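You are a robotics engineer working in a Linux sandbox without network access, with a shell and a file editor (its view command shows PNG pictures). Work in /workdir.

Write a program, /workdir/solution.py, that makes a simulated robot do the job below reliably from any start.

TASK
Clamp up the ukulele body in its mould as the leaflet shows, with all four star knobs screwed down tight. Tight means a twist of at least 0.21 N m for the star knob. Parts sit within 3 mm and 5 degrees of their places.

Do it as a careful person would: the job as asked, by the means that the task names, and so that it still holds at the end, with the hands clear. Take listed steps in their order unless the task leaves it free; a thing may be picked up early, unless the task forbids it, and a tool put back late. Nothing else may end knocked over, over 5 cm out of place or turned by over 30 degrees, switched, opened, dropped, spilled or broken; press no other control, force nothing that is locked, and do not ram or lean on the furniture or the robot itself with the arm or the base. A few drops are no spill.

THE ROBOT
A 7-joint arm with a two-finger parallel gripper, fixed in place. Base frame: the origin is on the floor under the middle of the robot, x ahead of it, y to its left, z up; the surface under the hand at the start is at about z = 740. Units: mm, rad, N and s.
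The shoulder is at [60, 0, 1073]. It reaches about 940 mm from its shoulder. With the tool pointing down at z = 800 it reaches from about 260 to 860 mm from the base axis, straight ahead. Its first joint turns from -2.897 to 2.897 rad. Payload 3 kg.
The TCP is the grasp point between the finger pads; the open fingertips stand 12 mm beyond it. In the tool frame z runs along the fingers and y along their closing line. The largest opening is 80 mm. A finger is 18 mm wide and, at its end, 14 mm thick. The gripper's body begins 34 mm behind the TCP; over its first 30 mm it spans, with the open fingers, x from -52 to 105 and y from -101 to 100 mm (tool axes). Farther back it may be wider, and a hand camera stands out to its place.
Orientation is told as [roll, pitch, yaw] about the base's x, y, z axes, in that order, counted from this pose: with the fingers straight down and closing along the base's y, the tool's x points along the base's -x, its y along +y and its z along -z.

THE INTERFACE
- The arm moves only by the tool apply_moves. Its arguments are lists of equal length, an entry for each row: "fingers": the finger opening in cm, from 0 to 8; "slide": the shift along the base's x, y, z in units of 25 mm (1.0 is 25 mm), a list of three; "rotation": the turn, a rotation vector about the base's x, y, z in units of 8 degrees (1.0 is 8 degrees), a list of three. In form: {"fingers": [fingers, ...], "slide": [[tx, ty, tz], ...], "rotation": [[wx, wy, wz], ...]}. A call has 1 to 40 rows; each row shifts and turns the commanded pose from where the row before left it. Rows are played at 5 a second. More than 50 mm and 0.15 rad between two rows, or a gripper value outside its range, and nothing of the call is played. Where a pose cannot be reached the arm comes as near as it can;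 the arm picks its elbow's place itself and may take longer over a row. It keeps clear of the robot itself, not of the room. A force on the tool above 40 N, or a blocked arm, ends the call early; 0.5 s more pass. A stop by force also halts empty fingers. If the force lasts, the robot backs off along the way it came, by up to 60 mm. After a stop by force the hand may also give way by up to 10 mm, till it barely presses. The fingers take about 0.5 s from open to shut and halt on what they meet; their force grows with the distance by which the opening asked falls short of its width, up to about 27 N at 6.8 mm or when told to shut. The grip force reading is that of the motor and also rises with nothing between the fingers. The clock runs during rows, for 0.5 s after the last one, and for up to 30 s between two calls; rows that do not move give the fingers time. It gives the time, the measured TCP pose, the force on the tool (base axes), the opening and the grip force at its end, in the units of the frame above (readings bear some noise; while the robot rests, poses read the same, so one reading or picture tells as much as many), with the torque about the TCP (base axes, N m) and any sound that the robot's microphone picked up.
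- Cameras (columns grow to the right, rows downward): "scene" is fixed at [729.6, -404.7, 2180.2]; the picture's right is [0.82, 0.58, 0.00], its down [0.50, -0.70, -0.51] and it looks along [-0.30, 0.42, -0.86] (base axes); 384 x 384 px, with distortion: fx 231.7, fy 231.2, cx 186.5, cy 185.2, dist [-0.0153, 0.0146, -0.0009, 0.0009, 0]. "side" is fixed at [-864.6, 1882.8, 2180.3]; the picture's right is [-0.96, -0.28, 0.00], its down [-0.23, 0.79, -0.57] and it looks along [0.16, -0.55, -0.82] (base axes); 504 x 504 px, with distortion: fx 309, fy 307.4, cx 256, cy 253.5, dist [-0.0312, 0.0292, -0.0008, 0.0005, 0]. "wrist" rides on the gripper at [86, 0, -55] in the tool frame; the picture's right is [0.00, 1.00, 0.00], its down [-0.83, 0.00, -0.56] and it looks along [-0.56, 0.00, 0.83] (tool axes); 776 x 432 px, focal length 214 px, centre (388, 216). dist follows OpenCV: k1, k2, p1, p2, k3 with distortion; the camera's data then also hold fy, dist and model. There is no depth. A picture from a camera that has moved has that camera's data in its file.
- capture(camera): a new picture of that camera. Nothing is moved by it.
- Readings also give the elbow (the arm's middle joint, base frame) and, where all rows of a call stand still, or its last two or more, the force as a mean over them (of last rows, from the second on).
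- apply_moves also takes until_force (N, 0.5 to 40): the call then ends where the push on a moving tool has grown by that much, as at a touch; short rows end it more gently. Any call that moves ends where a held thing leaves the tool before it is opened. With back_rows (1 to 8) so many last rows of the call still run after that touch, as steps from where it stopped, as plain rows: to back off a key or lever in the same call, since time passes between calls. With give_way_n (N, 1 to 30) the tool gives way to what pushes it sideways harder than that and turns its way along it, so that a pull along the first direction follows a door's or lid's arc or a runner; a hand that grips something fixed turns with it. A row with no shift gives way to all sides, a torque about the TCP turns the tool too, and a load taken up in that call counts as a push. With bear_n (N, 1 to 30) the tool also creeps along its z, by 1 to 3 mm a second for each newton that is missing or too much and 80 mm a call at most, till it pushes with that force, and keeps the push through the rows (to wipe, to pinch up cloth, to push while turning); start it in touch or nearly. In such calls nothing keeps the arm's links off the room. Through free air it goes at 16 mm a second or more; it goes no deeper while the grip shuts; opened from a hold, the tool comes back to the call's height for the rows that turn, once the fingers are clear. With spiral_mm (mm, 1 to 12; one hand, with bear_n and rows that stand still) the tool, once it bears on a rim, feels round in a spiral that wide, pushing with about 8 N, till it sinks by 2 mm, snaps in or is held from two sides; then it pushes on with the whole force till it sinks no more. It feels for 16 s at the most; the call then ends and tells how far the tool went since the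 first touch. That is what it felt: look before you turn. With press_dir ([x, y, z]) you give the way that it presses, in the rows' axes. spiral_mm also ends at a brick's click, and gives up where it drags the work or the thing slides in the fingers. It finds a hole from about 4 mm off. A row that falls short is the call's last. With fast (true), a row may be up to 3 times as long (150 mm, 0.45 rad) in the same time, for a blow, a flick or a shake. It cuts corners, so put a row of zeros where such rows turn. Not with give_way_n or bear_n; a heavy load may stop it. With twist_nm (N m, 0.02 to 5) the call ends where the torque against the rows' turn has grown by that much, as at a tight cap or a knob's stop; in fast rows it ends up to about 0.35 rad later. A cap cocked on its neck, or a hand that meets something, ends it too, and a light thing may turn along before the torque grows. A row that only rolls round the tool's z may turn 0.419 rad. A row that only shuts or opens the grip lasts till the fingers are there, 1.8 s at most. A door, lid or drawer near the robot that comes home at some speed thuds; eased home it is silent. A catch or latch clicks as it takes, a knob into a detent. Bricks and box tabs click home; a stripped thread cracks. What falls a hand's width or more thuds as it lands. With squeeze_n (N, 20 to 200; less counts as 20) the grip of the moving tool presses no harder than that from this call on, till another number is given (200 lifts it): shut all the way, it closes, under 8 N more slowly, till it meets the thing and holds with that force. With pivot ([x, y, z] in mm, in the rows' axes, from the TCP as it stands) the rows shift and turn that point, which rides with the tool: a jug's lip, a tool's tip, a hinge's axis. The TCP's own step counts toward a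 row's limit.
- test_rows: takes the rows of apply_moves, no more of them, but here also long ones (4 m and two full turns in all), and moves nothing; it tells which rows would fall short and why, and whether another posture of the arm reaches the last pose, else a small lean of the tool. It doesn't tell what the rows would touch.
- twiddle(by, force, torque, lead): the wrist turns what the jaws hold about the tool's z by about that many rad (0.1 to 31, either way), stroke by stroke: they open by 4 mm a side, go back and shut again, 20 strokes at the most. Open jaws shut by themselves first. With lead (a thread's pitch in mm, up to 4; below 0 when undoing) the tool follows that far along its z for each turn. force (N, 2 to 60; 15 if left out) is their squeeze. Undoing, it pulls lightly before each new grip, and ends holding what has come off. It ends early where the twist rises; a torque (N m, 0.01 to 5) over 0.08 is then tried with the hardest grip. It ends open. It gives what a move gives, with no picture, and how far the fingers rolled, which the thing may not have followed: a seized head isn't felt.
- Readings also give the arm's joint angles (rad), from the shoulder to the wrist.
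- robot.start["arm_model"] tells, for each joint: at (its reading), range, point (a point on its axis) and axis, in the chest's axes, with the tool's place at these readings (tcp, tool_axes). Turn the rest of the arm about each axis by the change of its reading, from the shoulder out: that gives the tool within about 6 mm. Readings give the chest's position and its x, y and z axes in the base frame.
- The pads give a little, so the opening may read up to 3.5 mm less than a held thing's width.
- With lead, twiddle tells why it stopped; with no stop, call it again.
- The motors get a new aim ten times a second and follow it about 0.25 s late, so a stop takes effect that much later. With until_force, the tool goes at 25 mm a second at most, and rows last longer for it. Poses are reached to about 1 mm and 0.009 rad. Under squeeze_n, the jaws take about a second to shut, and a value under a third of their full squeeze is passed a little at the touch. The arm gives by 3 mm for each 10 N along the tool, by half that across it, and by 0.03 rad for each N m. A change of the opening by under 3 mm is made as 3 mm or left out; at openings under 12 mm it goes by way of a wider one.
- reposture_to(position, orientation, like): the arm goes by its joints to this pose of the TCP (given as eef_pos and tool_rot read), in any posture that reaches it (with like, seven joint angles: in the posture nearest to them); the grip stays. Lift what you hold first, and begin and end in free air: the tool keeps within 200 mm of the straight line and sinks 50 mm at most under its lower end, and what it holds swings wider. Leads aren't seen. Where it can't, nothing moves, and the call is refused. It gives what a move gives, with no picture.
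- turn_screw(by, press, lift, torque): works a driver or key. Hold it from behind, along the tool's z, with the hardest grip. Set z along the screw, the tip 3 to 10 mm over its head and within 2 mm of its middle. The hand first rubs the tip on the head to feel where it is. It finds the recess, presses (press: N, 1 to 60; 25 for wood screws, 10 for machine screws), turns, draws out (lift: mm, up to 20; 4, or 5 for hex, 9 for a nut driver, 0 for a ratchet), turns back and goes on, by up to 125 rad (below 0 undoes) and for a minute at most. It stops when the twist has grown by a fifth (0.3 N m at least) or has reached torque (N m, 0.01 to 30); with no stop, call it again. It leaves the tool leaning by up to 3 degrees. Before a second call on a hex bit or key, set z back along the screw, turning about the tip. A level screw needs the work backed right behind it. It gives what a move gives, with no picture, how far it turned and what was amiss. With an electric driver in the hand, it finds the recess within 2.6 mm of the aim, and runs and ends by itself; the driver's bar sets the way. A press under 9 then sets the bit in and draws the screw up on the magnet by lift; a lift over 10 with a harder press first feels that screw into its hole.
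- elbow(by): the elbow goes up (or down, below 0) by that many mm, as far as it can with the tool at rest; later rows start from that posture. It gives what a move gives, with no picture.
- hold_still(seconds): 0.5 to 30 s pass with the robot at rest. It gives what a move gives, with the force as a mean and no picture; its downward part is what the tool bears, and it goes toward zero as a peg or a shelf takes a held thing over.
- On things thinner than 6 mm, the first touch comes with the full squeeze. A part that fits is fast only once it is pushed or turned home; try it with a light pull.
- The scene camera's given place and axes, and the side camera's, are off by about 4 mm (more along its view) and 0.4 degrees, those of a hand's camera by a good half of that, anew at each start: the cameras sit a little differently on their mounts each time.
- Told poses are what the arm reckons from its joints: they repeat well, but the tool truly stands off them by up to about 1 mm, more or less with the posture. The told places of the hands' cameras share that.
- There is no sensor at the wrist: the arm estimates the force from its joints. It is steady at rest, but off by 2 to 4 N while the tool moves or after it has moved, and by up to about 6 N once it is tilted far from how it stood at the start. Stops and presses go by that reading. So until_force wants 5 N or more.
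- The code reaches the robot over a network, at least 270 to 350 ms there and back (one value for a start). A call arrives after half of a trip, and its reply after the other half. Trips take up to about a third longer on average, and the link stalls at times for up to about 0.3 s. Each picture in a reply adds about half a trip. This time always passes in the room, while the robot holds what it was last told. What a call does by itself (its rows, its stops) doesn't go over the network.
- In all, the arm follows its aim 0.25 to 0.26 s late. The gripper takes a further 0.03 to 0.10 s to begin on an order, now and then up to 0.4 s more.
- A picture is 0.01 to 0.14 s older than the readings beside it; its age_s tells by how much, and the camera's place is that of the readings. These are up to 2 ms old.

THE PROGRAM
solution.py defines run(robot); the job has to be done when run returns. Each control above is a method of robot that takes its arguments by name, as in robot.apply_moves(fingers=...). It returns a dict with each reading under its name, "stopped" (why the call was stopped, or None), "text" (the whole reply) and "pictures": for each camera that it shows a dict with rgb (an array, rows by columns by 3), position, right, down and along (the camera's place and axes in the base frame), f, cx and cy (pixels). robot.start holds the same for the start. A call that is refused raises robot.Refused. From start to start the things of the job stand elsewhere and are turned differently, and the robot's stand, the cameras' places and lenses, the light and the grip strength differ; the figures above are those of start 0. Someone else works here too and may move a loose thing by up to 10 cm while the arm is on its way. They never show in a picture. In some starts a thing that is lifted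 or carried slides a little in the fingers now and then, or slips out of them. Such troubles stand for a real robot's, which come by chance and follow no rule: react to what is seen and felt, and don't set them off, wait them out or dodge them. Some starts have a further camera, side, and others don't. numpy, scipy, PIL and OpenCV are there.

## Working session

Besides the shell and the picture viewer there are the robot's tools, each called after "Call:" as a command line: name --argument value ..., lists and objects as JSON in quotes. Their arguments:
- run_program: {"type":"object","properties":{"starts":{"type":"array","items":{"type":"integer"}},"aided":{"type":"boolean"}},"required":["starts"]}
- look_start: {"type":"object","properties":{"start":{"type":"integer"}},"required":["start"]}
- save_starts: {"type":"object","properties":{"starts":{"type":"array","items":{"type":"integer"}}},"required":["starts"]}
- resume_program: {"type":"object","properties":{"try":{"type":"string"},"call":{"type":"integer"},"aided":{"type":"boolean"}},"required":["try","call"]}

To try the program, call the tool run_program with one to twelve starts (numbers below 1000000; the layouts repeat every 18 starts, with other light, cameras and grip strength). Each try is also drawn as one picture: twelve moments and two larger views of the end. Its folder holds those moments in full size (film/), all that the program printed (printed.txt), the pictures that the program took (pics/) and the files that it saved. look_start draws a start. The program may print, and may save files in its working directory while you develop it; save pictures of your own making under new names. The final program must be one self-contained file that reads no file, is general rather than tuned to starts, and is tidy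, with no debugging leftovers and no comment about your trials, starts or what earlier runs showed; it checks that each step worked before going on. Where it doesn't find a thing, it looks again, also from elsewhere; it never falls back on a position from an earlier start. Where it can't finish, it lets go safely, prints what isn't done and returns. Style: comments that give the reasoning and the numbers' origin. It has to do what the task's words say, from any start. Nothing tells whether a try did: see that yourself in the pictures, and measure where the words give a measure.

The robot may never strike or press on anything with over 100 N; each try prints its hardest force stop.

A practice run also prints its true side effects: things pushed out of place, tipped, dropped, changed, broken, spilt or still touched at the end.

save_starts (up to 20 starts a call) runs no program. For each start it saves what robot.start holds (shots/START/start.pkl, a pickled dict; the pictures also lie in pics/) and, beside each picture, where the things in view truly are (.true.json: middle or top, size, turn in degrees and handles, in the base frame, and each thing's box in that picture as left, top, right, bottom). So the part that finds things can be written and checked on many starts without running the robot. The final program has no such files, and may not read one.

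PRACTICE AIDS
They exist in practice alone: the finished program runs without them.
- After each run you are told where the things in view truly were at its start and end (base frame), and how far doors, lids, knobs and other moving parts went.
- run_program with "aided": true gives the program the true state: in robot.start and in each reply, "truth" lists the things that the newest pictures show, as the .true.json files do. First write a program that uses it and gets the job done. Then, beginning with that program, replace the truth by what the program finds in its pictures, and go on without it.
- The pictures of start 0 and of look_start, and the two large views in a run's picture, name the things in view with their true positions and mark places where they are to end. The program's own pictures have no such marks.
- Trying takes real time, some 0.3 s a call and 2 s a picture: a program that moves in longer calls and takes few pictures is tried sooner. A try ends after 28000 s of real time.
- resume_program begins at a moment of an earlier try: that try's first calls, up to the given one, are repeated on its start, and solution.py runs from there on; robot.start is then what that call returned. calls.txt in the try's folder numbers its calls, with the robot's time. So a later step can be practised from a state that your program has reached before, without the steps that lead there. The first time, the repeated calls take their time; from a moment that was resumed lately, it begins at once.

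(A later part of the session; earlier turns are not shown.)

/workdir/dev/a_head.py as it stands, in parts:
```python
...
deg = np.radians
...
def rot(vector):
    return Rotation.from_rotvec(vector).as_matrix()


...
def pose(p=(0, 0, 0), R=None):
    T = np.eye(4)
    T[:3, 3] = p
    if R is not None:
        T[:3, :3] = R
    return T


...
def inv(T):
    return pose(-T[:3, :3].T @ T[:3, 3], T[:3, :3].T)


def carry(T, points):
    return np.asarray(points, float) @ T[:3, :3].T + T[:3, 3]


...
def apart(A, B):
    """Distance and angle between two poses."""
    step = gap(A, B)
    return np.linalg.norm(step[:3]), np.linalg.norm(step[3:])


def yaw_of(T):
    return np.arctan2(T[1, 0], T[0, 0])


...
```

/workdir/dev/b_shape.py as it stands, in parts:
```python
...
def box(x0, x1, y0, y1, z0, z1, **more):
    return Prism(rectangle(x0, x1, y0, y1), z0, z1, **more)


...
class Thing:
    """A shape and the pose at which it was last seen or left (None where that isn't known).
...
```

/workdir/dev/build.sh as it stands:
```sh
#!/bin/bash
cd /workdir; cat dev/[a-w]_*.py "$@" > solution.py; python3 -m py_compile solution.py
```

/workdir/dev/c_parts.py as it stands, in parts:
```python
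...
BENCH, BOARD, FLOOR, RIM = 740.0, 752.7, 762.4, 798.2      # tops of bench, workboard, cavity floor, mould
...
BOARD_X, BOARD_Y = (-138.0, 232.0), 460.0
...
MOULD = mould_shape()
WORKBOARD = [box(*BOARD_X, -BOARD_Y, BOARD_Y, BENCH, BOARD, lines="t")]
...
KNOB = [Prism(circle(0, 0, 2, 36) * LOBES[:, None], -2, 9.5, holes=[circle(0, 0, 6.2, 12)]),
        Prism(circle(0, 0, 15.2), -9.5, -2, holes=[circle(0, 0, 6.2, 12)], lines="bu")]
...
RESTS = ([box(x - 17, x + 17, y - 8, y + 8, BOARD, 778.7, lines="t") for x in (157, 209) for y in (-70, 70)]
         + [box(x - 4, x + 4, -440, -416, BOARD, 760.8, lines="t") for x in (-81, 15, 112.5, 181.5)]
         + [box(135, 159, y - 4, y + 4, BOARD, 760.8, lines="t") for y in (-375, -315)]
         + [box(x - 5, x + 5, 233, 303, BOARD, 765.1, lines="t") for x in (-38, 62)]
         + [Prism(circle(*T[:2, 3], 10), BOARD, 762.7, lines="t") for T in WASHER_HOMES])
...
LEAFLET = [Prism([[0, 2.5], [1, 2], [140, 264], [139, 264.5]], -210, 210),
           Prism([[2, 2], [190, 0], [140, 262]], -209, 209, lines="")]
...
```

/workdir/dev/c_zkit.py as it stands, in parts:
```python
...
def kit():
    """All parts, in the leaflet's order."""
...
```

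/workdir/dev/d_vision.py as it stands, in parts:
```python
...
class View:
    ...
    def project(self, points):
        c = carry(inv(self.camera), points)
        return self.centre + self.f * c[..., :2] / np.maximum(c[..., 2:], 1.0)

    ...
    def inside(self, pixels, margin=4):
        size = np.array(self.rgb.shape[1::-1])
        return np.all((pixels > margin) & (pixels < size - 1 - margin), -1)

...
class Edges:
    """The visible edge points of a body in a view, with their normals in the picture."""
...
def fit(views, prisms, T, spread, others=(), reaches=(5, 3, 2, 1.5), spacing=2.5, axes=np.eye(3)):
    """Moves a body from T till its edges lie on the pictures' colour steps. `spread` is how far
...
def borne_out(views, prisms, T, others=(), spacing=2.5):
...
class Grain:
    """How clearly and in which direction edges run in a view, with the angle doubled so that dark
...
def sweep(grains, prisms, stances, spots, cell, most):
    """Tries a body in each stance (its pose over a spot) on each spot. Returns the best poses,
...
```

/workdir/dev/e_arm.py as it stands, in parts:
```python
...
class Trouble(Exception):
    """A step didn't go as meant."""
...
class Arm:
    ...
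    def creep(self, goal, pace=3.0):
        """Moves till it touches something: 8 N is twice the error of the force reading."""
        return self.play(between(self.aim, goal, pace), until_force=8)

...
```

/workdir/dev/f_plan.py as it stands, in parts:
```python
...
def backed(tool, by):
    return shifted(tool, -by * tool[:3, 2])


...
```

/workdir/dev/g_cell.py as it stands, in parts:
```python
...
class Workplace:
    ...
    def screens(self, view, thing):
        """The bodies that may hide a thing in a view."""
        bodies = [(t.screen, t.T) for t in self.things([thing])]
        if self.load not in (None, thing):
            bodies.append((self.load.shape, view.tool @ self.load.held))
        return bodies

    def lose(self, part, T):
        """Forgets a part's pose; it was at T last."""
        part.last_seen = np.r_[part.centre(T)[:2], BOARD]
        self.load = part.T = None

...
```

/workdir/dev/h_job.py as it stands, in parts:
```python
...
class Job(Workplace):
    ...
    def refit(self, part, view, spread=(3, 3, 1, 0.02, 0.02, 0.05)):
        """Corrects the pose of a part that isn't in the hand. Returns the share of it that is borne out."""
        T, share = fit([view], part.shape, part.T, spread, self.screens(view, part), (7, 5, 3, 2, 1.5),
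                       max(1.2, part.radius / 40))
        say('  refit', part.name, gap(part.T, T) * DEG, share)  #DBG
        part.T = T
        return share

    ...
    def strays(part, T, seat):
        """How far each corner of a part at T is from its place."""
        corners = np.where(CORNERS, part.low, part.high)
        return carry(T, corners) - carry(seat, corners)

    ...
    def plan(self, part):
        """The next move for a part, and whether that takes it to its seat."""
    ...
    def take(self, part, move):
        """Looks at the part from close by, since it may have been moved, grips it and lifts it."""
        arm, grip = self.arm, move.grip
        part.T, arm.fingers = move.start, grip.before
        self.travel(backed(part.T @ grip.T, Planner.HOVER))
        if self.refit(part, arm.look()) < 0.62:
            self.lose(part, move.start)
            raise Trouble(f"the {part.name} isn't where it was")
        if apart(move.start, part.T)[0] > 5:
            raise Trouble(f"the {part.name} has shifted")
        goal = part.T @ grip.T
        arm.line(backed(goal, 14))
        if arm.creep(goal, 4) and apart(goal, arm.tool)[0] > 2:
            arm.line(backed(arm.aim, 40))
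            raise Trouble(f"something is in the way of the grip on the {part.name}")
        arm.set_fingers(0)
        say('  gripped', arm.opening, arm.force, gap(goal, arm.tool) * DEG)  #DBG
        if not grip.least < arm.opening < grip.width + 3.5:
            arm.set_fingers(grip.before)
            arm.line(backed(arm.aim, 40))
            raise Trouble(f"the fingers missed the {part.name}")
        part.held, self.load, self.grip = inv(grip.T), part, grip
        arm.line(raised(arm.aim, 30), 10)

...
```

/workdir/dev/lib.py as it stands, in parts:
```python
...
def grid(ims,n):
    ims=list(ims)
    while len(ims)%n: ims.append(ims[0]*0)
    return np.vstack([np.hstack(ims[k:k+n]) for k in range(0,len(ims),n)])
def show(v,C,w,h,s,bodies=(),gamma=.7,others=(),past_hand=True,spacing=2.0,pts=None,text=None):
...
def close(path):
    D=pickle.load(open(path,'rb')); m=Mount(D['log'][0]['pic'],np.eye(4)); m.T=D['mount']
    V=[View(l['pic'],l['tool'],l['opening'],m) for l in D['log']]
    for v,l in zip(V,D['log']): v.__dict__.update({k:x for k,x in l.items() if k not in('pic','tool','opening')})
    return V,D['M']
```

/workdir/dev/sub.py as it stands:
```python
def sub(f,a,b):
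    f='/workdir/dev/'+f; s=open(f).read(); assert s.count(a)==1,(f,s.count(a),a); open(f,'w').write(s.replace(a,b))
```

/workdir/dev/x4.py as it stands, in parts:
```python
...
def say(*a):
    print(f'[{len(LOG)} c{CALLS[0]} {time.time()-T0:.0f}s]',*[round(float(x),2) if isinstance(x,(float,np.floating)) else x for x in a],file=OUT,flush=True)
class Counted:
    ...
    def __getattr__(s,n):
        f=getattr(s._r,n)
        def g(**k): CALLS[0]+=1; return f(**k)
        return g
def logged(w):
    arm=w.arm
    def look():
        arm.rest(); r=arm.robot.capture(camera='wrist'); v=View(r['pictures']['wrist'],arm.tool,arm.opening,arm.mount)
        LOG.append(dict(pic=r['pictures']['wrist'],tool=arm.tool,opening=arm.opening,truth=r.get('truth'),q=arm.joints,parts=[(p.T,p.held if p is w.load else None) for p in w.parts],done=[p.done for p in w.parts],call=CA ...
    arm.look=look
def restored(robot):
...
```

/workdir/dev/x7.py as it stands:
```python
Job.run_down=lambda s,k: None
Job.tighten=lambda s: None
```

```bash
cd /workdir; grep "^\[" runs/023_start13/log.txt | grep -v guesses | cut -c1-190 | head -30; grep -v "guesses" runs/023_start4/log.txt | cut -c1-200 | head -5; sed -n 40,62p runs/023_start4/calls.txt
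```

```text
[6 c18 16s] mould [627.98  19.7    0.  ] -0.03 0.95
[10 c30 55s] found neck block 0.93 at [ 157.1 -245.9  777.2] up [0. 0. 1.] x [0.92 0.38 0.  ]
[10 c30 55s] found waist spreader 0.91 at [ 266.7 -320.2  749.3] up [ 0.  1. -0.] x [0.27 0.96 0.  ]
[10 c30 55s] found tail block 0.87 at [ 222.  -148.1  777.2] up [0. 0. 1.] x [0.86 0.51 0.  ]
[14 c42 81s] found star knob 0.84 at [-76.  476.2 749.5] up [-0.  0.  1.] x [ 1.    0.03 -0.  ]
[14 c42 81s] found star knob 0.83 at [-139.2  481.7  749.5] up [0. 0. 1.] x [0.82 0.57 0.  ]
[14 c42 92s] closer look [149.97 476.1  753.38]
[16 c48 98s] found star knob 0.83 at [152.9 478.2 753.4] up [0. 1. 0.] x [-0.99  0.16  0.  ]
[16 c48 108s] closer look [ 86.06 280.07 764.61]
[18 c54 130s] closer look [-154.    415.97  753.38]
[20 c60 152s] closer look [-158.02  459.97  751.91]
[22 c66 165s] found star knob 0.79 at [-153.8  457.5  754.9] up [ 0.95 -0.32  0.01] x [0.13 0.29 0.95]
[22 c66 166s] MISSING can't get a grip on the waist spreader
[22 c66 171s] plan star knob stops None cost 6.72 grip [-0.09 16.26  0.49] [-0.36  0.   -0.93] tilt [46.   21.86]
[23 c69 175s]   refit star knob [-0.78 -0.67 -0.54  0.17 -0.01 -1.04] 0.92
[23 c72 176s]   gripped 18.8 [-1.1  0.9  2.8] [-0.1  -0.14  0.13 -0.15 -0.11 -0.14]
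[24 c80 185s]   set down None [-2.3  0.   0.5] [-0.56 -0.67  0.26  0.01 -0.14 -0.12]
[25 c84 187s]   refit star knob [-0.28 -1.43  0.85  0.01  0.26  2.92] 0.23
[28 c93 198s] found star knob 0.86 at [ -56.7 -288.5  764.6] up [-0.   0.8  0.6] x [ 0.1 -1.  -0. ]
[28 c93 233s] plan star knob stops None cost 2.59 grip [-0.    9.72  7.21] [-1.    0.03 -0.05] tilt [0. 0.]
[29 c96 238s]   refit star knob [ 0.1  -0.04  0.5  -1.04  0.31 -0.48] 0.6
[29 c96 238s] TROUBLE the star knob isn't where it was t: 339.4
[32 c105 248s] found star knob 0.87 at [ -56.7 -288.5  764.6] up [-0.   0.8  0.6] x [ 0.1  -0.99 -0.  ]
[32 c105 281s] plan star knob stops None cost 2.61 grip [0.01 9.72 7.22] [-1.    0.04 -0.05] tilt [0. 0.]
[33 c108 287s]   refit star knob [-0.11  0.12  0.73 -0.29  0.48 -0.56] 0.6
[33 c108 287s] TROUBLE the star knob isn't where it was t: 391.6
[36 c117 297s] found star knob 0.87 at [ -56.6 -288.4  764.6] up [-0.   0.8  0.6] x [ 0.11 -0.99 -0.  ]
[36 c117 331s] plan star knob stops None cost 2.62 grip [0.02 9.72 7.22] [-1.    0.04 -0.05] tilt [0. 0.]
[37 c120 337s]   refit star knob [-0.21 -0.02  0.63 -0.98  0.35 -1.02] 0.6
[37 c120 337s] TROUBLE the star knob isn't where it was t: 443.6
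[6 c18 17s] mould [577.63  19.98  -0.  ] -0.13 0.96
[10 c30 56s] found waist spreader 0.98 at [ 198.8 -314.3  764.7] up [-0. -0.  1.] x [-0.19  0.98 -0.  ]
[10 c30 56s] found neck block 0.96 at [ 261.8 -277.4  764.5] up [-0. -0.  1.] x [-0.33  0.95 -0.  ]
[10 c30 56s] found tail block 0.92 at [ 253.8 -348.3  764.5] up [-0. -0.  1.] x [ 0.34  0.94 -0.  ]
[14 c42 84s] found star knob 0.92 at [-73.2 429.7 762.2] up [ 0. -0.  1.] x [0.81 0.59 0.  ]
40 119.4 s apply_moves
41 120.8 s hold_still
42 121.2 s capture
43 151.2 s apply_moves
44 153.0 s elbow
45 154.4 s hold_still
46 154.8 s capture
47 156.6 s apply_moves
48 158.3 s apply_moves
49 159.5 s apply_moves
50 161.6 s apply_moves
51 169.0 s apply_moves
52 170.2 s elbow
53 171.6 s hold_still
54 171.9 s capture
55 173.5 s apply_moves
56 175.4 s apply_moves
57 176.6 s apply_moves
58 178.6 s apply_moves
59 179.9 s hold_still
60 180.3 s capture
61 214.1 s apply_moves
62 215.7 s hold_still
```

View /workdir/runs/023_start4/film.png

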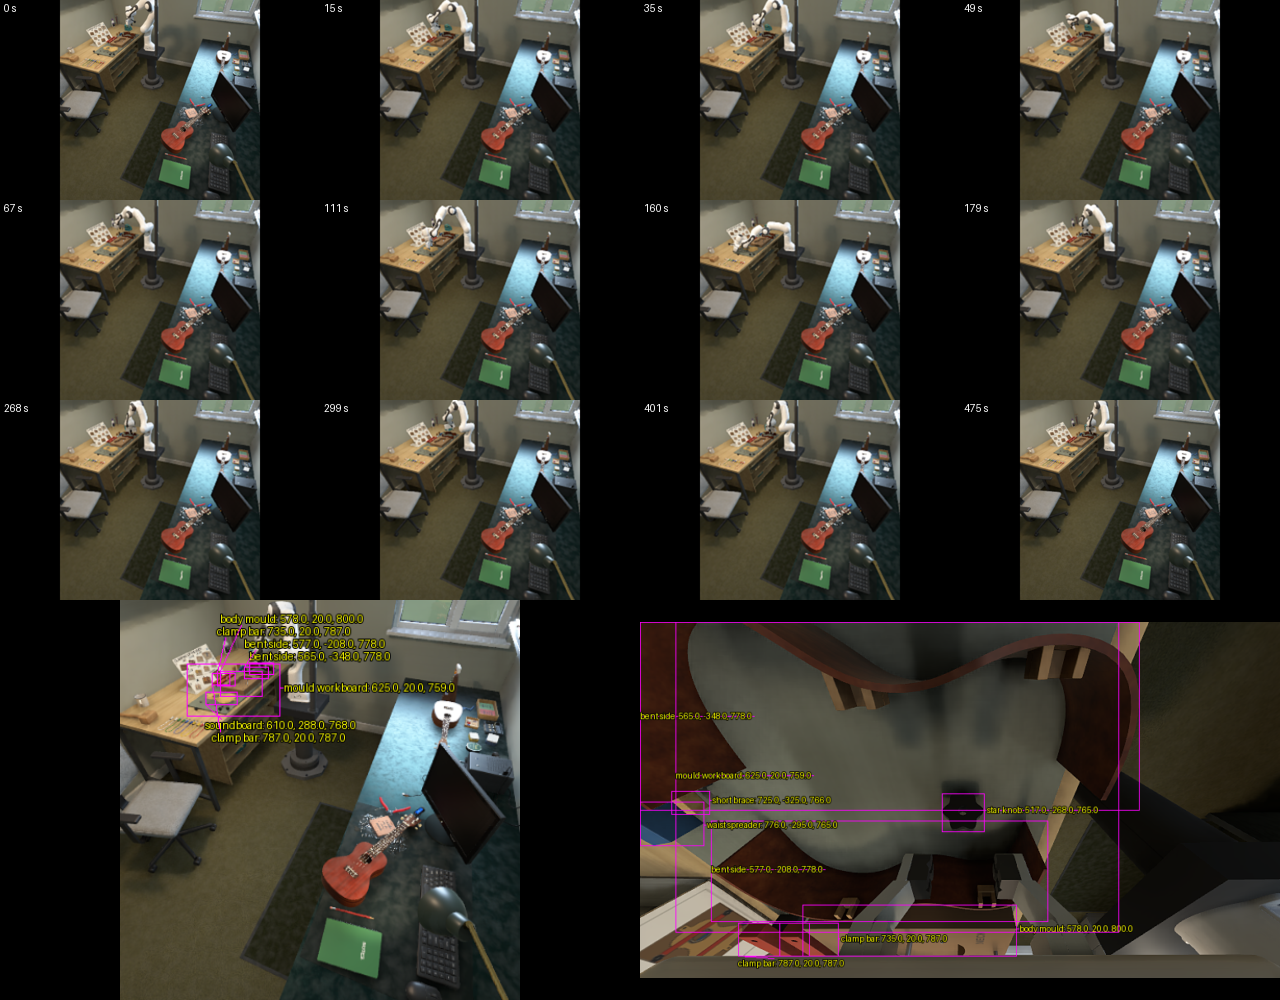

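```bash
cd /workdir; python3 - <<'EOF'
exec(open('/workdir/dev/sub.py').read())
sub('x4.py','''        def g(**k): CALLS[0]+=1; return f(**k)
''','''        def g(**k):
            CALLS[0]+=1; r=f(**k); t=r.get('text','')
            if r.get('stopped') and not any(x in r['stopped'] for x in ('torque',)): say('   STOP',n,r['stopped'][:150],r.get('eef_pos'),r.get('force'))
            for line in t.split('\\n'):
                if line.startswith(('sound','heard','micro')): say('   SOUND',line[:100])
            return r
''')
sub('h_job.py','''        if self.refit(part, arm.look()) < 0.62:
            self.lose(part, move.start)
            raise Trouble(f"the {part.name} isn't where it was")
        if apart(move.start, part.T)[0] > 5:
            raise Trouble(f"the {part.name} has shifted")
''','''        share = self.refit(part, arm.look())
        moved, turned = apart(move.start, part.T)
        # A dark part in the hand's shadow shows few edges; that they lie where they should is then enough.
        if share < (0.45 if moved < 2 and turned < 0.05 else 0.62):
            self.lose(part, move.start)
            raise Trouble(f"the {part.name} isn't where it was")
        if moved > 5:
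            raise Trouble(f"the {part.name} has shifted")
''')
sub('h_job.py','''        if arm.creep(goal, 4) and apart(goal, arm.tool)[0] > 2:
            arm.line(backed(arm.aim, 40))
            raise''','''        if arm.creep(goal, 4) and apart(goal, arm.tool)[0] > (5 if grip.askew else 2):
            arm.line(backed(arm.aim, 40))
            self.lose(part, part.T)
            raise''')
sub('h_job.py','''            arm.line(backed(arm.aim, 40))
            raise Trouble(f"the fingers missed''','''            arm.line(backed(arm.aim, 40))
            self.lose(part, part.T)
            raise Trouble(f"the fingers missed''')
EOF
cat > dev/rep.sh <<'EOF'
#!/bin/bash
# summary of the newest runs
cd /workdir; n=$(ls runs | tail -1 | cut -c1-3); n=${1:-$n}
for r in runs/${n}_*; do echo "$r: $(grep -c '\] == ' $r/log.txt) checks; last: $(tail -1 $r/log.txt | cut -c1-110)"; grep "TROUBLE\|Error\|SOUND\|plan.*stops [^0]\|STOP.*\(40 N\|block\|left\)" $r/log.txt | sed 's/ grip \[.*\] tilt/ tilt/; s/ | chest.*//; s/\] [^]]*joints allow.*/]/' | cut -c1-140 | head -${2:-25}; done
EOF
chmod +x dev/rep.sh; grep -h -i "sound" runs/0*/printed.txt runs/0*/log.txt | grep -vi soundboard | head -3; dev/build.sh dev/x4.py dev/x7.py
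```

```text
(no output)
```

Call:
run_program --starts '[13,4,2,11]'

```text
start 13: the program ran to its end; ended at 431 s after 164 calls; force stops 0; side effects: none; picture: runs/024_start13/film.png
truly, at the start (base frame, mm): bent side middle [627.0, -322.0, 778.0], turned 180.0 degrees; bent side middle [627.0, -208.0, 778.0], turned 180.0 degrees; neck block middle [785.0, -226.0, 778.0], turned -68.0 degrees; tail block middle [850.0, -128.0, 778.0], turned 120.0 degrees; waist spreader middle [894.0, -300.0, 749.0], turned -99.0 degrees; medium brace middle [775.0, -408.0, 766.0], turned -90.0 degrees; short brace middle [775.0, -325.0, 766.0], turned 0.0 degrees; long brace middle [595.0, -408.0, 766.0], turned -90.0 degrees; soundboard middle [660.0, 288.0, 768.0], turned 0.0 degrees; clamp bar middle [785.0, 20.0, 787.0], turned 0.0 degrees; clamp bar middle [837.0, 20.0, 787.0], turned 0.0 degrees; thick washer middle [570.0, 402.0, 764.0], turned -90.0 degrees; thick washer middle [640.0, 402.0, 764.0], turned -90.0 degrees; thick washer middle [710.0, 402.0, 764.0], turned -90.0 degrees; star knob middle [489.0, 501.0, 749.0], turned -85.0 degrees; star knob middle [474.0, 478.0, 755.0], turned -112.0 degrees
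truly, at the end (base frame, mm): bent side middle [670.0, 20.0, 787.0], turned -90.0 degrees; bent side middle [586.0, 20.0, 787.0], turned -90.0 degrees; neck block middle [628.0, -81.0, 787.0], turned -90.0 degrees; tail block middle [628.0, 125.0, 787.0], turned -90.0 degrees; waist spreader middle [899.0, -330.0, 749.0], turned -77.0 degrees; medium brace middle [775.0, -408.0, 766.0], turned -90.0 degrees; short brace middle [775.0, -325.0, 766.0], turned 0.0 degrees; long brace middle [595.0, -408.0, 766.0], turned -90.0 degrees; soundboard middle [660.0, 288.0, 768.0], turned 0.0 degrees; clamp bar middle [785.0, 20.0, 787.0], turned 0.0 degrees; clamp bar middle [837.0, 20.0, 787.0], turned 0.0 degrees; star knob middle [489.0, 501.0, 749.0], turned -85.0 degrees; star knob middle [474.0, 478.0, 755.0], turned -112.0 degrees; star knob middle [552.0, 496.0, 749.0], turned -177.0 degrees; star knob middle [780.0, 498.0, 753.0], turned -11.0 degrees; mould leaflet middle [1026.0, 30.0, 873.0], turned -88.0 degrees
ll(part)
    ~~~~~~~~~~~~^^^^^^
  File "solution.py", line 1675, in install
    move, last = self.plan(part)
                 ~~~~~~~~~^^^^^^
  File "solution.py", line 1531, in plan
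    raise Missing(f"can't get a grip on the {part.name}")
<run_path>.Missing: can't get a grip on the waist spreader

start 4: the program ran to its end; ended at 1051 s after 532 calls; force stops 0; side effects: none; picture: runs/024_start4/film.png
truly, at the start (base frame, mm): bent side middle [577.0, -322.0, 778.0], turned -180.0 degrees; bent side middle [577.0, -208.0, 778.0], turned -180.0 degrees; neck block middle [839.0, -258.0, 765.0], turned -161.0 degrees; tail block middle [831.0, -329.0, 765.0], turned 160.0 degrees; waist spreader middle [776.0, -295.0, 765.0], turned 11.0 degrees; medium brace middle [725.0, -408.0, 766.0], turned -90.0 degrees; long brace middle [545.0, -408.0, 766.0], turned -90.0 degrees; soundboard middle [610.0, 288.0, 768.0], turned 0.0 degrees; clamp bar middle [735.0, 20.0, 787.0], turned 0.0 degrees; clamp bar middle [787.0, 20.0, 787.0], turned 0.0 degrees; thick washer middle [520.0, 402.0, 764.0], turned -90.0 degrees; thick washer middle [590.0, 402.0, 764.0], turned -90.0 degrees; thick washer middle [660.0, 402.0, 764.0], turned -90.0 degrees; thick washer middle [730.0, 402.0, 764.0], turned -90.0 degrees; star knob middle [506.0, 450.0, 762.0], turned -84.0 degrees; star knob middle [829.0, 442.0, 752.0], turned -128.0 degrees
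truly, at the end (base frame, mm): bent side middle [620.0, 21.0, 787.0], turned -90.0 degrees; bent side middle [535.0, 20.0, 787.0], turned -90.0 degrees; neck block middle [578.0, -80.0, 787.0], turned -90.0 degrees; tail block middle [578.0, 125.0, 787.0], turned 90.0 degrees; waist spreader middle [578.0, -6.0, 774.0], turned -90.0 degrees; long brace middle [578.0, 75.0, 806.0], turned -90.0 degrees; soundboard middle [578.0, 21.0, 813.0], turned -90.0 degrees; clamp bar middle [578.0, 77.0, 822.0], turned -90.0 degrees; clamp bar middle [578.0, -54.0, 822.0], turned -90.0 degrees; thick washer middle [475.0, 76.0, 832.0], turned 120.0 degrees; thick washer middle [681.0, -54.0, 832.0], turned 119.0 degrees; thick washer middle [475.0, -54.0, 832.0], turned 119.0 degrees; star knob middle [681.0, 77.0, 849.0], turned -1.0 degrees; star knob middle [681.0, -53.0, 849.0], turned -60.0 degrees; star knob middle [475.0, -54.0, 849.0], turned -119.0 degrees; star knob middle [475.0, 76.0, 849.0], turned -180.0 degrees
truly, parts that move: care kit box right side turns from 90 (shut) to 0 (open) degrees: 0 at the start, 0 to 0 on the way, 0 at the end
done

start 2: the program ran to its end; ended at 795 s after 391 calls; force stops 0; side effects: mould washer is still touched; picture: runs/024_start2/film.png
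truly, at the start (base frame, mm): bent side middle [671.0, 74.0, 778.0], turned -135.0 degrees; bent side middle [590.0, 155.0, 778.0], turned -135.0 degrees; neck block middle [720.0, 284.0, 778.0], turned -101.0 degrees; tail block middle [829.0, 294.0, 765.0], turned 146.0 degrees; waist spreader middle [882.0, 234.0, 749.0], turned 31.0 degrees; medium brace middle [837.0, 118.0, 766.0], turned -45.0 degrees; short brace middle [778.0, 177.0, 766.0], turned 45.0 degrees; long brace middle [709.0, -9.0, 766.0], turned -45.0 degrees; soundboard middle [263.0, 529.0, 768.0], turned 45.0 degrees; clamp bar middle [541.0, 428.0, 787.0], turned 45.0 degrees; clamp bar middle [578.0, 465.0, 787.0], turned 45.0 degrees; star knob middle [86.0, 520.0, 762.0], turned 158.0 degrees; star knob middle [127.0, 612.0, 762.0], turned 60.0 degrees; star knob middle [66.0, 624.0, 749.0], turned 41.0 degrees; star knob middle [226.0, 713.0, 762.0], turned -132.0 degrees
truly, at the end (base frame, mm): bent side middle [460.0, 347.0, 787.0], turned -45.0 degrees; bent side middle [400.0, 287.0, 787.0], turned -45.0 degrees; neck block middle [501.0, 246.0, 787.0], turned -46.0 degrees; tail block middle [357.0, 391.0, 787.0], turned -45.0 degrees; waist spreader middle [449.0, 298.0, 774.0], turned 135.0 degrees; medium brace middle [487.0, 261.0, 806.0], turned -45.0 degrees; short brace middle [435.0, 312.0, 806.0], turned -45.0 degrees; long brace middle [391.0, 356.0, 806.0], turned -45.0 degrees; soundboard middle [430.0, 317.0, 813.0], turned -45.0 degrees; clamp bar middle [391.0, 357.0, 822.0], turned -45.0 degrees; clamp bar middle [482.0, 264.0, 822.0], turned -45.0 degrees; thick washer middle [463.0, 429.0, 857.0], turned -70.0 degrees; thick washer middle [267.0, 694.0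, 764.0], turned -45.0 degrees; star knob middle [86.0, 520.0, 762.0], turned 158.0 degrees; star knob middle [127.0, 612.0, 762.0], turned 60.0 degrees; star knob middle [66.0, 624.0, 749.0], turned 41.0 degrees
 assemble
    self.install(part)
    ~~~~~~~~~~~~^^^^^^
  File "solution.py", line 1670, in install
    self.park()
    ~~~~~~~~~^^
  File "solution.py", line 1589, in park
    raise Missing(f"there is no room to put the {part.name} down")
<run_path>.Missing: there is no room to put the washer down

start 11: the program ran to its end; ended at 291 s after 101 calls; force stops 0; side effects: none; picture: runs/024_start11/film.png
truly, at the start (base frame, mm): bent side middle [636.0, 109.0, 778.0], turned -135.0 degrees; bent side middle [555.0, 190.0, 778.0], turned -135.0 degrees; neck block middle [760.0, 394.0, 764.0], turned 144.0 degrees; tail block middle [810.0, 242.0, 778.0], turned -8.0 degrees; waist spreader middle [672.0, 394.0, 765.0], turned -120.0 degrees; medium brace middle [801.0, 153.0, 766.0], turned -45.0 degrees; short brace middle [742.0, 212.0, 766.0], turned 45.0 degrees; long brace middle [674.0, 26.0, 766.0], turned -45.0 degrees; soundboard middle [228.0, 564.0, 768.0], turned 45.0 degrees; clamp bar middle [506.0, 463.0, 787.0], turned 45.0 degrees; clamp bar middle [542.0, 500.0, 787.0], turned 45.0 degrees; star knob middle [6.0, 550.0, 762.0], turned 48.0 degrees; star knob middle [32.0, 590.0, 762.0], turned 31.0 degrees; star knob middle [71.0, 719.0, 753.0], turned 43.0 degrees; star knob middle [74.0, 773.0, 749.0], turned -143.0 degrees; body mould middle [395.0, 352.0, 800.0], turned -45.0 degrees
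truly, at the end (base frame, mm): bent side middle [425.0, 382.0, 787.0], turned -45.0 degrees; bent side middle [365.0, 322.0, 787.0], turned -45.0 degrees; neck block middle [760.0, 394.0, 764.0], turned 144.0 degrees; tail block middle [810.0, 242.0, 778.0], turned -8.0 degrees; waist spreader middle [672.0, 394.0, 765.0], turned -120.0 degrees; medium brace middle [801.0, 153.0, 766.0], turned -45.0 degrees; short brace middle [742.0, 212.0, 766.0], turned 45.0 degrees; long brace middle [674.0, 26.0, 766.0], turned -45.0 degrees; soundboard middle [228.0, 564.0, 768.0], turned 45.0 degrees; clamp bar middle [506.0, 463.0, 787.0], turned 45.0 degrees; clamp bar middle [542.0, 500.0, 787.0], turned 45.0 degrees; thick washer middle [83.0, 581.0, 764.0], turned -45.0 degrees; thick washer middle [133.0, 631.0, 764.0], turned -45.0 degrees; thick washer middle [182.0, 680.0, 764.0], turned -45.0 degrees; thick washer middle [232.0, 730.0, 764.0], turned -45.0 degrees; star knob middle [6.0, 550.0, 762.0], turned 48.0 degrees
nstall(part)
    ~~~~~~~~~~~~^^^^^^
  File "solution.py", line 1675, in install
    move, last = self.plan(part)
                 ~~~~~~~~~^^^^^^
  File "solution.py", line 1531, in plan
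    raise Missing(f"can't get a grip on the {part.name}")
<run_path>.Missing: can't get a grip on the neck block
```

```bash
cd /workdir; dev/rep.sh
```

```text
runs/024_start11: 2 checks; last: 
runs/024_start13: 4 checks; last: 
[38 c145 334s] plan waist spreader stops None cost 7.07 tilt [38. 38.]
[39 c153 339s] TROUBLE the fingers missed the waist spreader 68.3 [ 242.81 -279.1   798.2 ] ]
runs/024_start2: 11 checks; last: 
[26 c104 212s] plan tail block stops 1 cost 3.81 tilt [18. 18.]
[33 c139 253s] plan waist spreader stops None cost 6.18 tilt [22. 22.]
[34 c147 259s] TROUBLE the fingers missed the waist spreader 74.9 [ 237.67 -349.92  801.7 ] ]
[37 c157 277s] plan waist spreader stops None cost 6.38 tilt [30. 30.]
[43 c183 310s] plan waist spreader stops 2 cost 7.33 tilt [36. 54.]
[46 c199 330s] plan waist spreader stops 1 cost 4.12 tilt [54. 36.]
[84 c390 584s] TROUBLE the washer has slid too far in the fingers 19.5 [ 98.7   56.02 845.4 ]  allow a turn about the tool's z of: [3.316, -
runs/024_start4: 19 checks; last: [115 c530 663s] == star knob 0.91 0.91 [ 0.15 -0.21  0.03 -0.    0.    0.21] [ 0.19 -0.26 -0.01 -0.4  -0.06  0
[47 c208 321s] TROUBLE the medium brace has slid too far in the fingers 6.2 [ 44.16 -80.77 856.2 ] ]
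[49 c218 334s] plan medium brace stops 1 cost 7.75 tilt [0.63 0.  ]
[52 c234 346s] plan medium brace stops 1 cost 7.78 tilt [1.28 0.  ]
[89 c416 514s]    STOP apply_moves stopped in row 4: the held thing left the tool; the commanded pose is now the measured one [506.2, 445.6,
[89 c416 514s] TROUBLE a part slipped from the fingers 0.0 [-70.54 425.68 872.2 ] 73.0]
[96 c444 555s] plan star knob stops 1 cost 4.18 tilt [18. 18.]
[97 c447 559s] TROUBLE the star knob isn't where it was 37.8 [121.15 466.66 807.6 ]  1.183, -0.155, 0.677, -0.709] | elbow: [343.0, 144.0, 1
[104 c475 600s] plan star knob stops None cost 7.65 tilt [46. 46.]
```

```bash
cd /workdir; sed -n '/^\[81 /,$p' runs/024_start2/log.txt | grep "^\[" | cut -c1-200; echo; sed -n '/^\[33 c139/,/^\[37 c157/p' runs/024_start2/log.txt | cut -c1-200;  echo; sed -n '/plan medium/,/== medium/p' runs/024_start4/log.txt | cut -c1-180 | head -40
```

```text
[81 c372 514s]   refit washer [-0.02 -0.03  0.04 -0.16  0.14  0.07] 0.92
[81 c375 515s]   gripped 19.8 [ 0.2 -1.1 -1.7] [ 0.44 -0.09 -0.24 -0.08 -0.37 -0.21]
[82 c379 522s]   held [ 0.09  0.25 -1.04] [ 1.78 -0.64 -0.02] 0.86 19.8
[82 c379 522s]   mould [ 0.05 -0.07 -0.07] [-0.06  0.01 -0.03] 0.94
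[83 c383 525s]   held [-7.98  0.41 -6.44] [ 2.5  28.56 -0.62] 0.78 19.8
[83 c383 525s]   enter 0 None [-1.4 -0.7 -2.5] heights -2.35 9.25 [ 4.65  0.31 18.49 -2.48 28.76  1.51]
[84 c389 576s]   held [-7.88 -0.07  0.26] [ 2.03 -0.05 -1.1 ] 0.68 19.5
[84 c389 576s]   enter 1.0 None [-1.  -0.5  7.1] heights 2.48 3.38 [ 6.7  -0.23 18.03 -2.3  -0.05  0.03]
[84 c390 584s] TROUBLE the washer has slid too far in the fingers 19.5 [ 98.7   56.02 845.4 ]  allow a turn about the tool's z of: [3.316, -4.887] | chest position: [-0.1, -0.0, 1072.9] | chest axes: 
[84 c391 589s] Traceback (most recent call last):

[33 c139 248s]   refit tail block [ 0.34  0.1   0.42 -0.04 -0.02 -0.17] 0.96
[33 c139 248s]   refit tail block [-0.02  0.05  0.4  -0.05 -0.18 -0.44] 0.96
[33 c139 248s] == tail block 0.96 0.96 [ 0.34  0.1   0.42 -0.04 -0.02 -0.17] [ 0.72 -0.24  1.06  0.05  0.03 -0.6 ]
[33 c139 253s] plan waist spreader stops None cost 6.18 grip [19.78 16.66 -7.21] [ 0.96 -0.19  0.2 ] tilt [22. 22.]
[34 c142 257s]   refit waist spreader [-0.    0.98 -0.69 -0.67 -1.15 -1.86] 0.9
[34 c145 258s]   gripped 0.0 [-0.1  0.4 -0.7] [ 0.01  0.1  -0.4   0.04 -0.14 -0.3 ]
[34 c147 259s] TROUBLE the fingers missed the waist spreader 74.9 [ 237.67 -349.92  801.7 ] ] | joints allow a turn about the tool's z of: [2.967, -3.491] | chest position: [-0.1, 0.1, 1072.9] | chest
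[37 c157 274s] guesses [('wais', 0.96), ('wais', 0.59), ('wais', 0.55), ('wais', 0.55), ('wais', 0.48), ('wais', 0.44), ('wais', 0.4), ('wais', 0.39)]

[44 c192 304s] plan medium brace stops 0 cost 5.29 grip [-34.    0.    8.5] [0. 1. 0.] tilt [0. 0.]
[45 c195 307s]   refit medium brace [ 0.09  0.07 -0.9   0.11 -0.3  -0.07] 0.96
[45 c198 308s]   gripped 6.2 [-1.9 -2.1 -0.1] [ 0.06  0.19  0.38  0.12 -0.1   0.06]
[46 c203 314s]   held [-10.78  -0.29  -5.33] [-1.14  9.47 -0.07] 0.83 6.2
[46 c203 314s]   mould [-0.25 -0.12  0.2 ] [-0.    0.15 -0.02] 0.95
[46 c205 318s]    STOP apply_moves stopped in row 2: the force on the tool changed by as much as was asked; the commanded pose now lies on the row's line, as far along as the tool 
[47 c207 320s]   held [6.54 0.24 7.33] [ 0.35 15.7   0.19] 0.69 6.2
[47 c207 320s]   enter 0 stopped in row 2:  [-1.9  0.2  0. ] heights -32.05 0.11 [  7.29  -0.37  -6.47   0.22 -16.02  -0.47]
[47 c208 321s] TROUBLE the medium brace has slid too far in the fingers 6.2 [ 44.16 -80.77 856.2 ] ] | joints allow a turn about the tool's z of: [5.934, -1.047] | chest position: 
[48 c212 327s]   held [-0.19  0.12  0.14] [ 0.61 -0.06 -0.3 ] 0.79 6.2
[48 c214 329s]   set down None [-1.9 -0.3 -0.6] [ 0.23  0.14  0.07  0.08 -0.11 -0.16]
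[49 c218 331s]   refit medium brace [-0.21  0.56 -1.2  -0.17 -0.6  -0.03] 0.97
[49 c218 334s] plan medium brace stops 1 cost 7.75 grip [-0.   0.  11.5] [0. 1. 0.] tilt [0.63 0.  ]
[50 c221 336s]   refit medium brace [-0.29  0.16 -1.04  0.3   0.56  0.19] 0.96
[50 c224 337s]   gripped 6.2 [-0.8  0.8  0. ] [ 0.25 -0.4  -0.27  0.11  0.05 -0.04]
[51 c228 341s]   held [ 2.57  0.19 -2.23] [ 0.76 -0.55  0.18] 0.93 6.2
[51 c230 342s]   set down None [-1.  -0.5 -1.5] [ 0.06 -0.04  0.76  0.21 -0.05  0.01]
[52 c234 344s]   refit medium brace [ 0.09 -0.22 -0.99  1.08 -0.68  0.18] 0.97
[52 c234 346s] plan medium brace stops 1 cost 7.78 grip [  0.    0.  -11.5] [-0. -1. -0.] tilt [1.28 0.  ]
[53 c237 348s]   refit medium brace [ 0.12  0.06 -0.89 -0.16 -0.46  0.04] 0.97
[53 c240 350s]   gripped 6.2 [-2.6 -0.1 -0.6] [ 0.17 -0.64  0.28  0.43 -0.39 -0.03]
[54 c244 352s]   held [-0.15  0.12 -1.56] [0.21 1.31 0.17] 0.93 6.2
[54 c246 354s]   set down None [-2.   0.  -0.1] [ 0.88 -0.54  0.17  0.11 -0.14  0.37]
[55 c250 356s]   refit medium brace [ 0.35 -0.63 -0.37 -0.36 -0.75  0.51] 0.97
[55 c250 357s] plan medium brace stops 0 cost 5.77 grip [-34.    0.    8.5] [-0. -1. -0.] tilt [0.83 0.  ]
[56 c253 359s]   refit medium brace [-0.38 -0.44 -0.09  0.3  -0.55 -0.06] 0.97
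[56 c256 360s]   gripped 6.2 [-1.3 -0.6  0.1] [ 0.16  0.63 -0.08  0.02  0.01  0.03]
[57 c260 364s]   held [ 0.24  0.19 -0.45] [ 0.11  0.1  -0.03] 0.95 6.2
[57 c260 364s]   mould [-0.33  0.07  0.24] [ 0.02 -0.02 -0.04] 0.93
[58 c264 368s]   held [-0.05  0.02 -0.15] [ 0.01  0.45 -0.  ] 0.95 6.2
[58 c264 368s]   enter 0 None [-2.2 -1.2  1.8] heights -3.44 -1.94 [ 0.45  0.31  6.81 -0.02  0.75 -0.17]
[58 c265 370s]   down None [-1.3  0.3  2.9] [ 0.43  0.74  1.48 -0.02  0.86 -0.05]
[59 c269 372s]   refit medium brace [ 0.38 -0.19  0.23  0.    0.02 -0.12] 0.85
[59 c269 372s]   refit medium brace [-0.06 -0.93  2.97  0.44  3.44 -0.11] 0.97
[59 c269 372s] == medium brace 0.85 0.97 [ 0.38 -0.19  0.23  0.    0.02 -0.12] [ 0.37 -0.19  4.45  0.41  4.3  -0.16]
```

```bash
cd /workdir; cat dev/v1.py; python3 dev/v1.py 024_start2 80,81,82,83 1.3 11
```

```text
# usage: v1.py run idx[,idx..] [scale] [parts]  -> v/a.png ; whole pictures with the believed parts drawn
exec(open('/workdir/dev/lib.py').read())
V,M=close(f'/workdir/runs/{sys.argv[1]}/close.pkl'); K=kit(); s=float(sys.argv[3]) if len(sys.argv)>3 else 1
which=list(map(int,sys.argv[4].split(','))) if len(sys.argv)>4 else []
ims=[]
for i in map(int,sys.argv[2].split(',')):
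    v=V[i-1]; B=[(K[k].shape,T if H is None else v.tool@H) for k,(T,H) in enumerate(v.parts) if k in which and T is not None]
    c=v.eye+100*v.rays(np.array([388,200.]))
    w,h=(776,400) if s<=1 else (776,480)
    ims.append(show(v,c,w,h,s,B,text=i,gamma=.8,spacing=3))
cv2.imwrite('/workdir/v/a.png',grid(ims,2) if len(ims)>1 else ims[0])
```

```bash
cd /workdir; cat > dev/v2.py <<'EOF'
# usage: v2.py run idx,.. scale part  -> crops about the TCP (or about the part when not held), drawn with the state after that picture
exec(open('/workdir/dev/lib.py').read())
V,M=close(f'/workdir/runs/{sys.argv[1]}/close.pkl'); K=kit(); s=float(sys.argv[3]); k=int(sys.argv[4]) if len(sys.argv)>4 else None
ims=[]
for i in map(int,sys.argv[2].split(',')):
    v=V[i-1]; n=V[min(i,len(V)-1)]; B=[]; c=v.tool[:3,3]
    if k is not None:
        T,H=v.parts[k]; H=n.parts[k][1] if H is not None and n.parts[k][1] is not None else H
        if H is not None: B=[(K[k].shape,v.tool@H)]
        elif T is not None: B=[(K[k].shape,T)]; c=T[:3,3]
    ims.append(show(v,c,480,360,s,B,text=i,gamma=.7,spacing=3))
cv2.imwrite('/workdir/v/a.png',grid(ims,min(3,len(ims))))
EOF
python3 dev/v2.py 024_start2 82,83,84 3.5 11; cp v/a.png v/b.png; python3 dev/v2.py 024_start4 46,47,48 1.5 7; python3 -c "
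import cv2,numpy as np; cv2.imwrite('/workdir/v/a.png',np.vstack([cv2.imread('/workdir/v/b.png'),cv2.imread('/workdir/v/a.png')]))"
```

```text
(no output)
```

View /workdir/v/a.png

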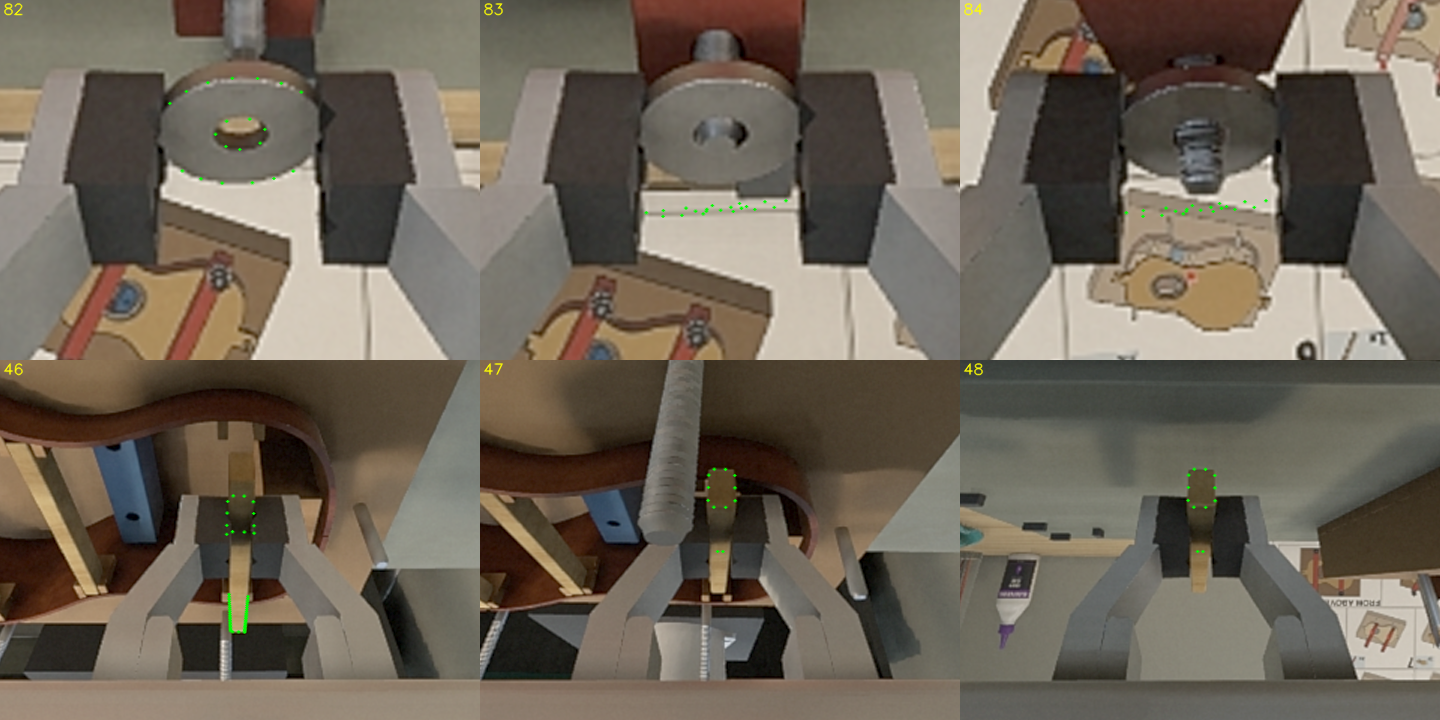

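```bash
cd /workdir; cat > dev/t27.py <<'EOF'
# all in-hand pictures: prior fit vs best alternative
exec(open('/workdir/dev/lib.py').read())
cv2.setNumThreads(1)
def job(v,M):
    w=Job.__new__(Job); w.mould=Thing('m',MOULD,M); w.board=Thing('b',WORKBOARD+RESTS,M,screen=[box(*BOARD_X,-BOARD_Y,BOARD_Y,BENCH,BOARD-2)]); w.leaflet=Thing('l',LEAFLET,v.leaflet); w.parts=K; w.load=None
    for p,(T,H) in zip(K,v.parts):
        p.T,p.held=T,H
        if H is not None: w.load=p
    return w
K=kit()
if __name__=='__main__':
  for run in sys.argv[1:]:
    V,M=close(f'/workdir/runs/{run}/close.pkl')
    for i,v in enumerate(V):
        w=job(v,M); part=w.load
        if part is None or part.shape is KNOB: continue
        tool=v.tool; others=w.screens(v,part); T0=tool@part.held
        rated=lambda T: fit([v],part.shape,T,(2,.4,2,.03,.06,.03),others,(6,4,2.5,1.5),1.5,tool[:3,:3])
        T,s=rated(T0); s0=borne_out([v],part.shape,T0,others,1.5)
        if s>=.85: continue
        stances=[pose(R=tool[:3,:3]@rot(Y*deg(a)))@part.held for a in np.arange(-30,30.1,min(120/part.radius,5))]
        spots=carry(tool,[(x,0,z) for x in range(-8,9,2) for z in range(-6,13,2)])
        G,g=max(map(rated,sweep([Grain(v,[])],part.shape,stances,spots,2,3)),key=lambda f:f[1])
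        d=lambda T: np.linalg.norm(Job.strays(part,T,T0),axis=1).max()
        n=lambda T: len(Edges(v,part.shape,T,others,1.5).pixels)
        print(run[:3],run[9:],i+1,part.name[:7],f'prior {s0:.2f} fit {s:.2f} d{d(T):.1f} n{n(T)} | alt {g:.2f} d{d(G):.1f} n{n(G)}','<<<' if g-.03>s else '')
EOF
python3 dev/t27.py 022_start6 024_start2 024_start13 > v/p1.txt & python3 dev/t27.py 024_start4 022_start0 > v/p2.txt; wait; cat v/p1.txt v/p2.txt
```

```text
022 6 69 washer prior 0.52 fit 0.85 d1.1 n43 | alt 0.85 d2.8 n43 
022 6 70 washer prior 0.82 fit 0.82 d0.4 n36 | alt 0.82 d0.4 n36 
022 6 73 washer prior 0.79 fit 0.84 d0.5 n43 | alt 0.86 d14.1 n42 
022 6 74 washer prior 0.84 fit 0.84 d0.2 n35 | alt 0.83 d9.2 n32 
022 6 78 washer prior 0.85 fit 0.85 d0.4 n36 | alt 0.84 d5.9 n43 
024 2 16 bent si prior 0.36 fit 0.59 d1.8 n425 | alt 0.90 d5.1 n428 <<<
024 2 21 bent si prior 0.48 fit 0.82 d4.9 n431 | alt 0.84 d5.5 n430 
024 2 39 waist s prior 0.05 fit 0.05 d0.9 n214 | alt 0.10 d21.2 n130 <<<
024 2 45 waist s prior 0.23 fit 0.77 d2.3 n56 | alt 0.80 d3.9 n56 <<<
024 2 48 waist s prior 0.52 fit 0.82 d3.0 n56 | alt 0.82 d8.4 n56 
024 2 69 soundbo prior 0.33 fit 0.72 d6.7 n292 | alt 0.93 d10.0 n296 <<<
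024 2 70 soundbo prior 0.29 fit 0.68 d8.5 n315 | alt 0.93 d9.7 n314 <<<
024 2 83 washer prior 0.80 fit 0.60 d0.9 n33 | alt 0.81 d14.5 n42 <<<
024 2 84 washer prior 0.36 fit 0.43 d0.5 n41 | alt 0.71 d8.1 n42 <<<
024 13 24 bent si prior 0.69 fit 0.79 d1.1 n430 | alt 0.79 d1.1 n430 
024 13 25 bent si prior 0.77 fit 0.83 d0.5 n427 | alt 0.83 d0.5 n427 
024 13 29 bent si prior 0.61 fit 0.69 d1.0 n429 | alt 0.68 d1.0 n429 
024 13 32 neck bl prior 0.56 fit 0.84 d1.8 n171 | alt 0.85 d1.8 n171 
024 13 33 neck bl prior 0.80 fit 0.80 d0.3 n92 | alt 0.58 d16.8 n90 
024 4 16 bent si prior 0.32 fit 0.51 d3.3 n436 | alt 0.89 d9.1 n438 <<<
024 4 21 bent si prior 0.80 fit 0.80 d0.4 n428 | alt 0.79 d0.4 n428 
024 4 46 medium  prior 0.74 fit 0.82 d3.7 n107 | alt 0.86 d14.1 n114 <<<
024 4 47 medium  prior 0.39 fit 0.53 d1.5 n110 | alt 0.72 d37.1 n26 <<<
024 4 48 medium  prior 0.79 fit 0.79 d0.3 n26 | alt 0.79 d6.8 n26 
024 4 75 washer prior 0.77 fit 0.77 d0.2 n34 | alt 0.62 d15.9 n24 
024 4 78 washer prior 0.84 fit 0.84 d0.8 n41 | alt 0.84 d6.0 n41 
024 4 79 washer prior 0.77 fit 0.73 d0.4 n34 | alt 0.72 d3.4 n33 
024 4 83 washer prior 0.79 fit 0.79 d0.2 n36 | alt 0.81 d14.6 n22 
024 4 86 washer prior 0.79 fit 0.85 d0.5 n42 | alt 0.62 d12.1 n40 
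024 4 87 washer prior 0.82 fit 0.85 d0.3 n42 | alt 0.79 d6.4 n43 
```

```bash
cd /workdir; grep "found\|closer" runs/024_start11/log.txt | cut -c1-150; python3 - <<'EOF'
exec(open('/workdir/dev/lib.py').read())
V,M=close('/workdir/runs/024_start11/close.pkl'); K=kit()
v=V[-1]; L=inv(M)@v.leaflet; print('leaflet',L[:3,3],np.degrees(yaw_of(L)))
T=v.parts[2][0]; print((inv(M)@T).round(2))
c=T[:3,3]; idx=[i for i,u in enumerate(V) if u.inside(u.project(c),30) and np.linalg.norm(u.eye-c)<300]
print(idx)
B=[(K[k].shape,v.parts[k][0]) for k in (2,4)]+[(LEAFLET[:1],v.leaflet)]
ims=[show(V[i],c,480,400,0.016*np.linalg.norm(V[i].eye-c),B,text=i+1,spacing=3) for i in idx[:6]]
cv2.imwrite('/workdir/v/a.png',grid(ims,3))
EOF
```

```text
[10 c30 108s] found waist spreader 0.98 at [ 226.3 -167.3  764.7] up [0. 0. 1.] x [-0.26  0.97  0.  ]
[10 c30 108s] found tail block 0.94 at [ 216.5 -372.1  777.2] up [-0.  0.  1.] x [ 0.8  0.6 -0. ]
[10 c30 115s] closer look [ 151.46 -109.13  763.55]
[12 c36 156s] closer look [ 136.37 -338.13  777.2 ]
[14 c42 178s] closer look [ 292.   -231.15  750.85]
[16 c48 190s] found neck block 0.87 at [ 288.  -229.5  764.8] up [0.79 0.61 0.  ] x [-0.1   0.6   0.79]
[20 c60 218s] found star knob 0.94 at [ 70.3 524.5 749.5] up [-0. -0.  1.] x [ 0.99 -0.14 -0.  ]
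[20 c60 218s] found star knob 0.94 at [-136.1  415.2  762.2] up [-0. -0.  1.] x [ 1.    0.04 -0.  ]
[20 c60 218s] found star knob 0.91 at [-89.  425.3 762.2] up [-0. -0.  1.] x [ 0.97 -0.24 -0.  ]
[20 c60 218s] found star knob 0.91 at [ 30.5 488.8 753.4] up [ 0.  1. -0.] x [-1.    0.02  0.  ]
leaflet [282.66   7.94 740.09] -4.810428725493143
[[  -0.1     0.12    0.99  288.04]
 [   0.6    -0.78    0.16 -229.47]
 [   0.79    0.61    0.    764.76]
 [   0.      0.      0.      1.  ]]
[6, 7, 8, 9, 10, 13, 14, 15]
```

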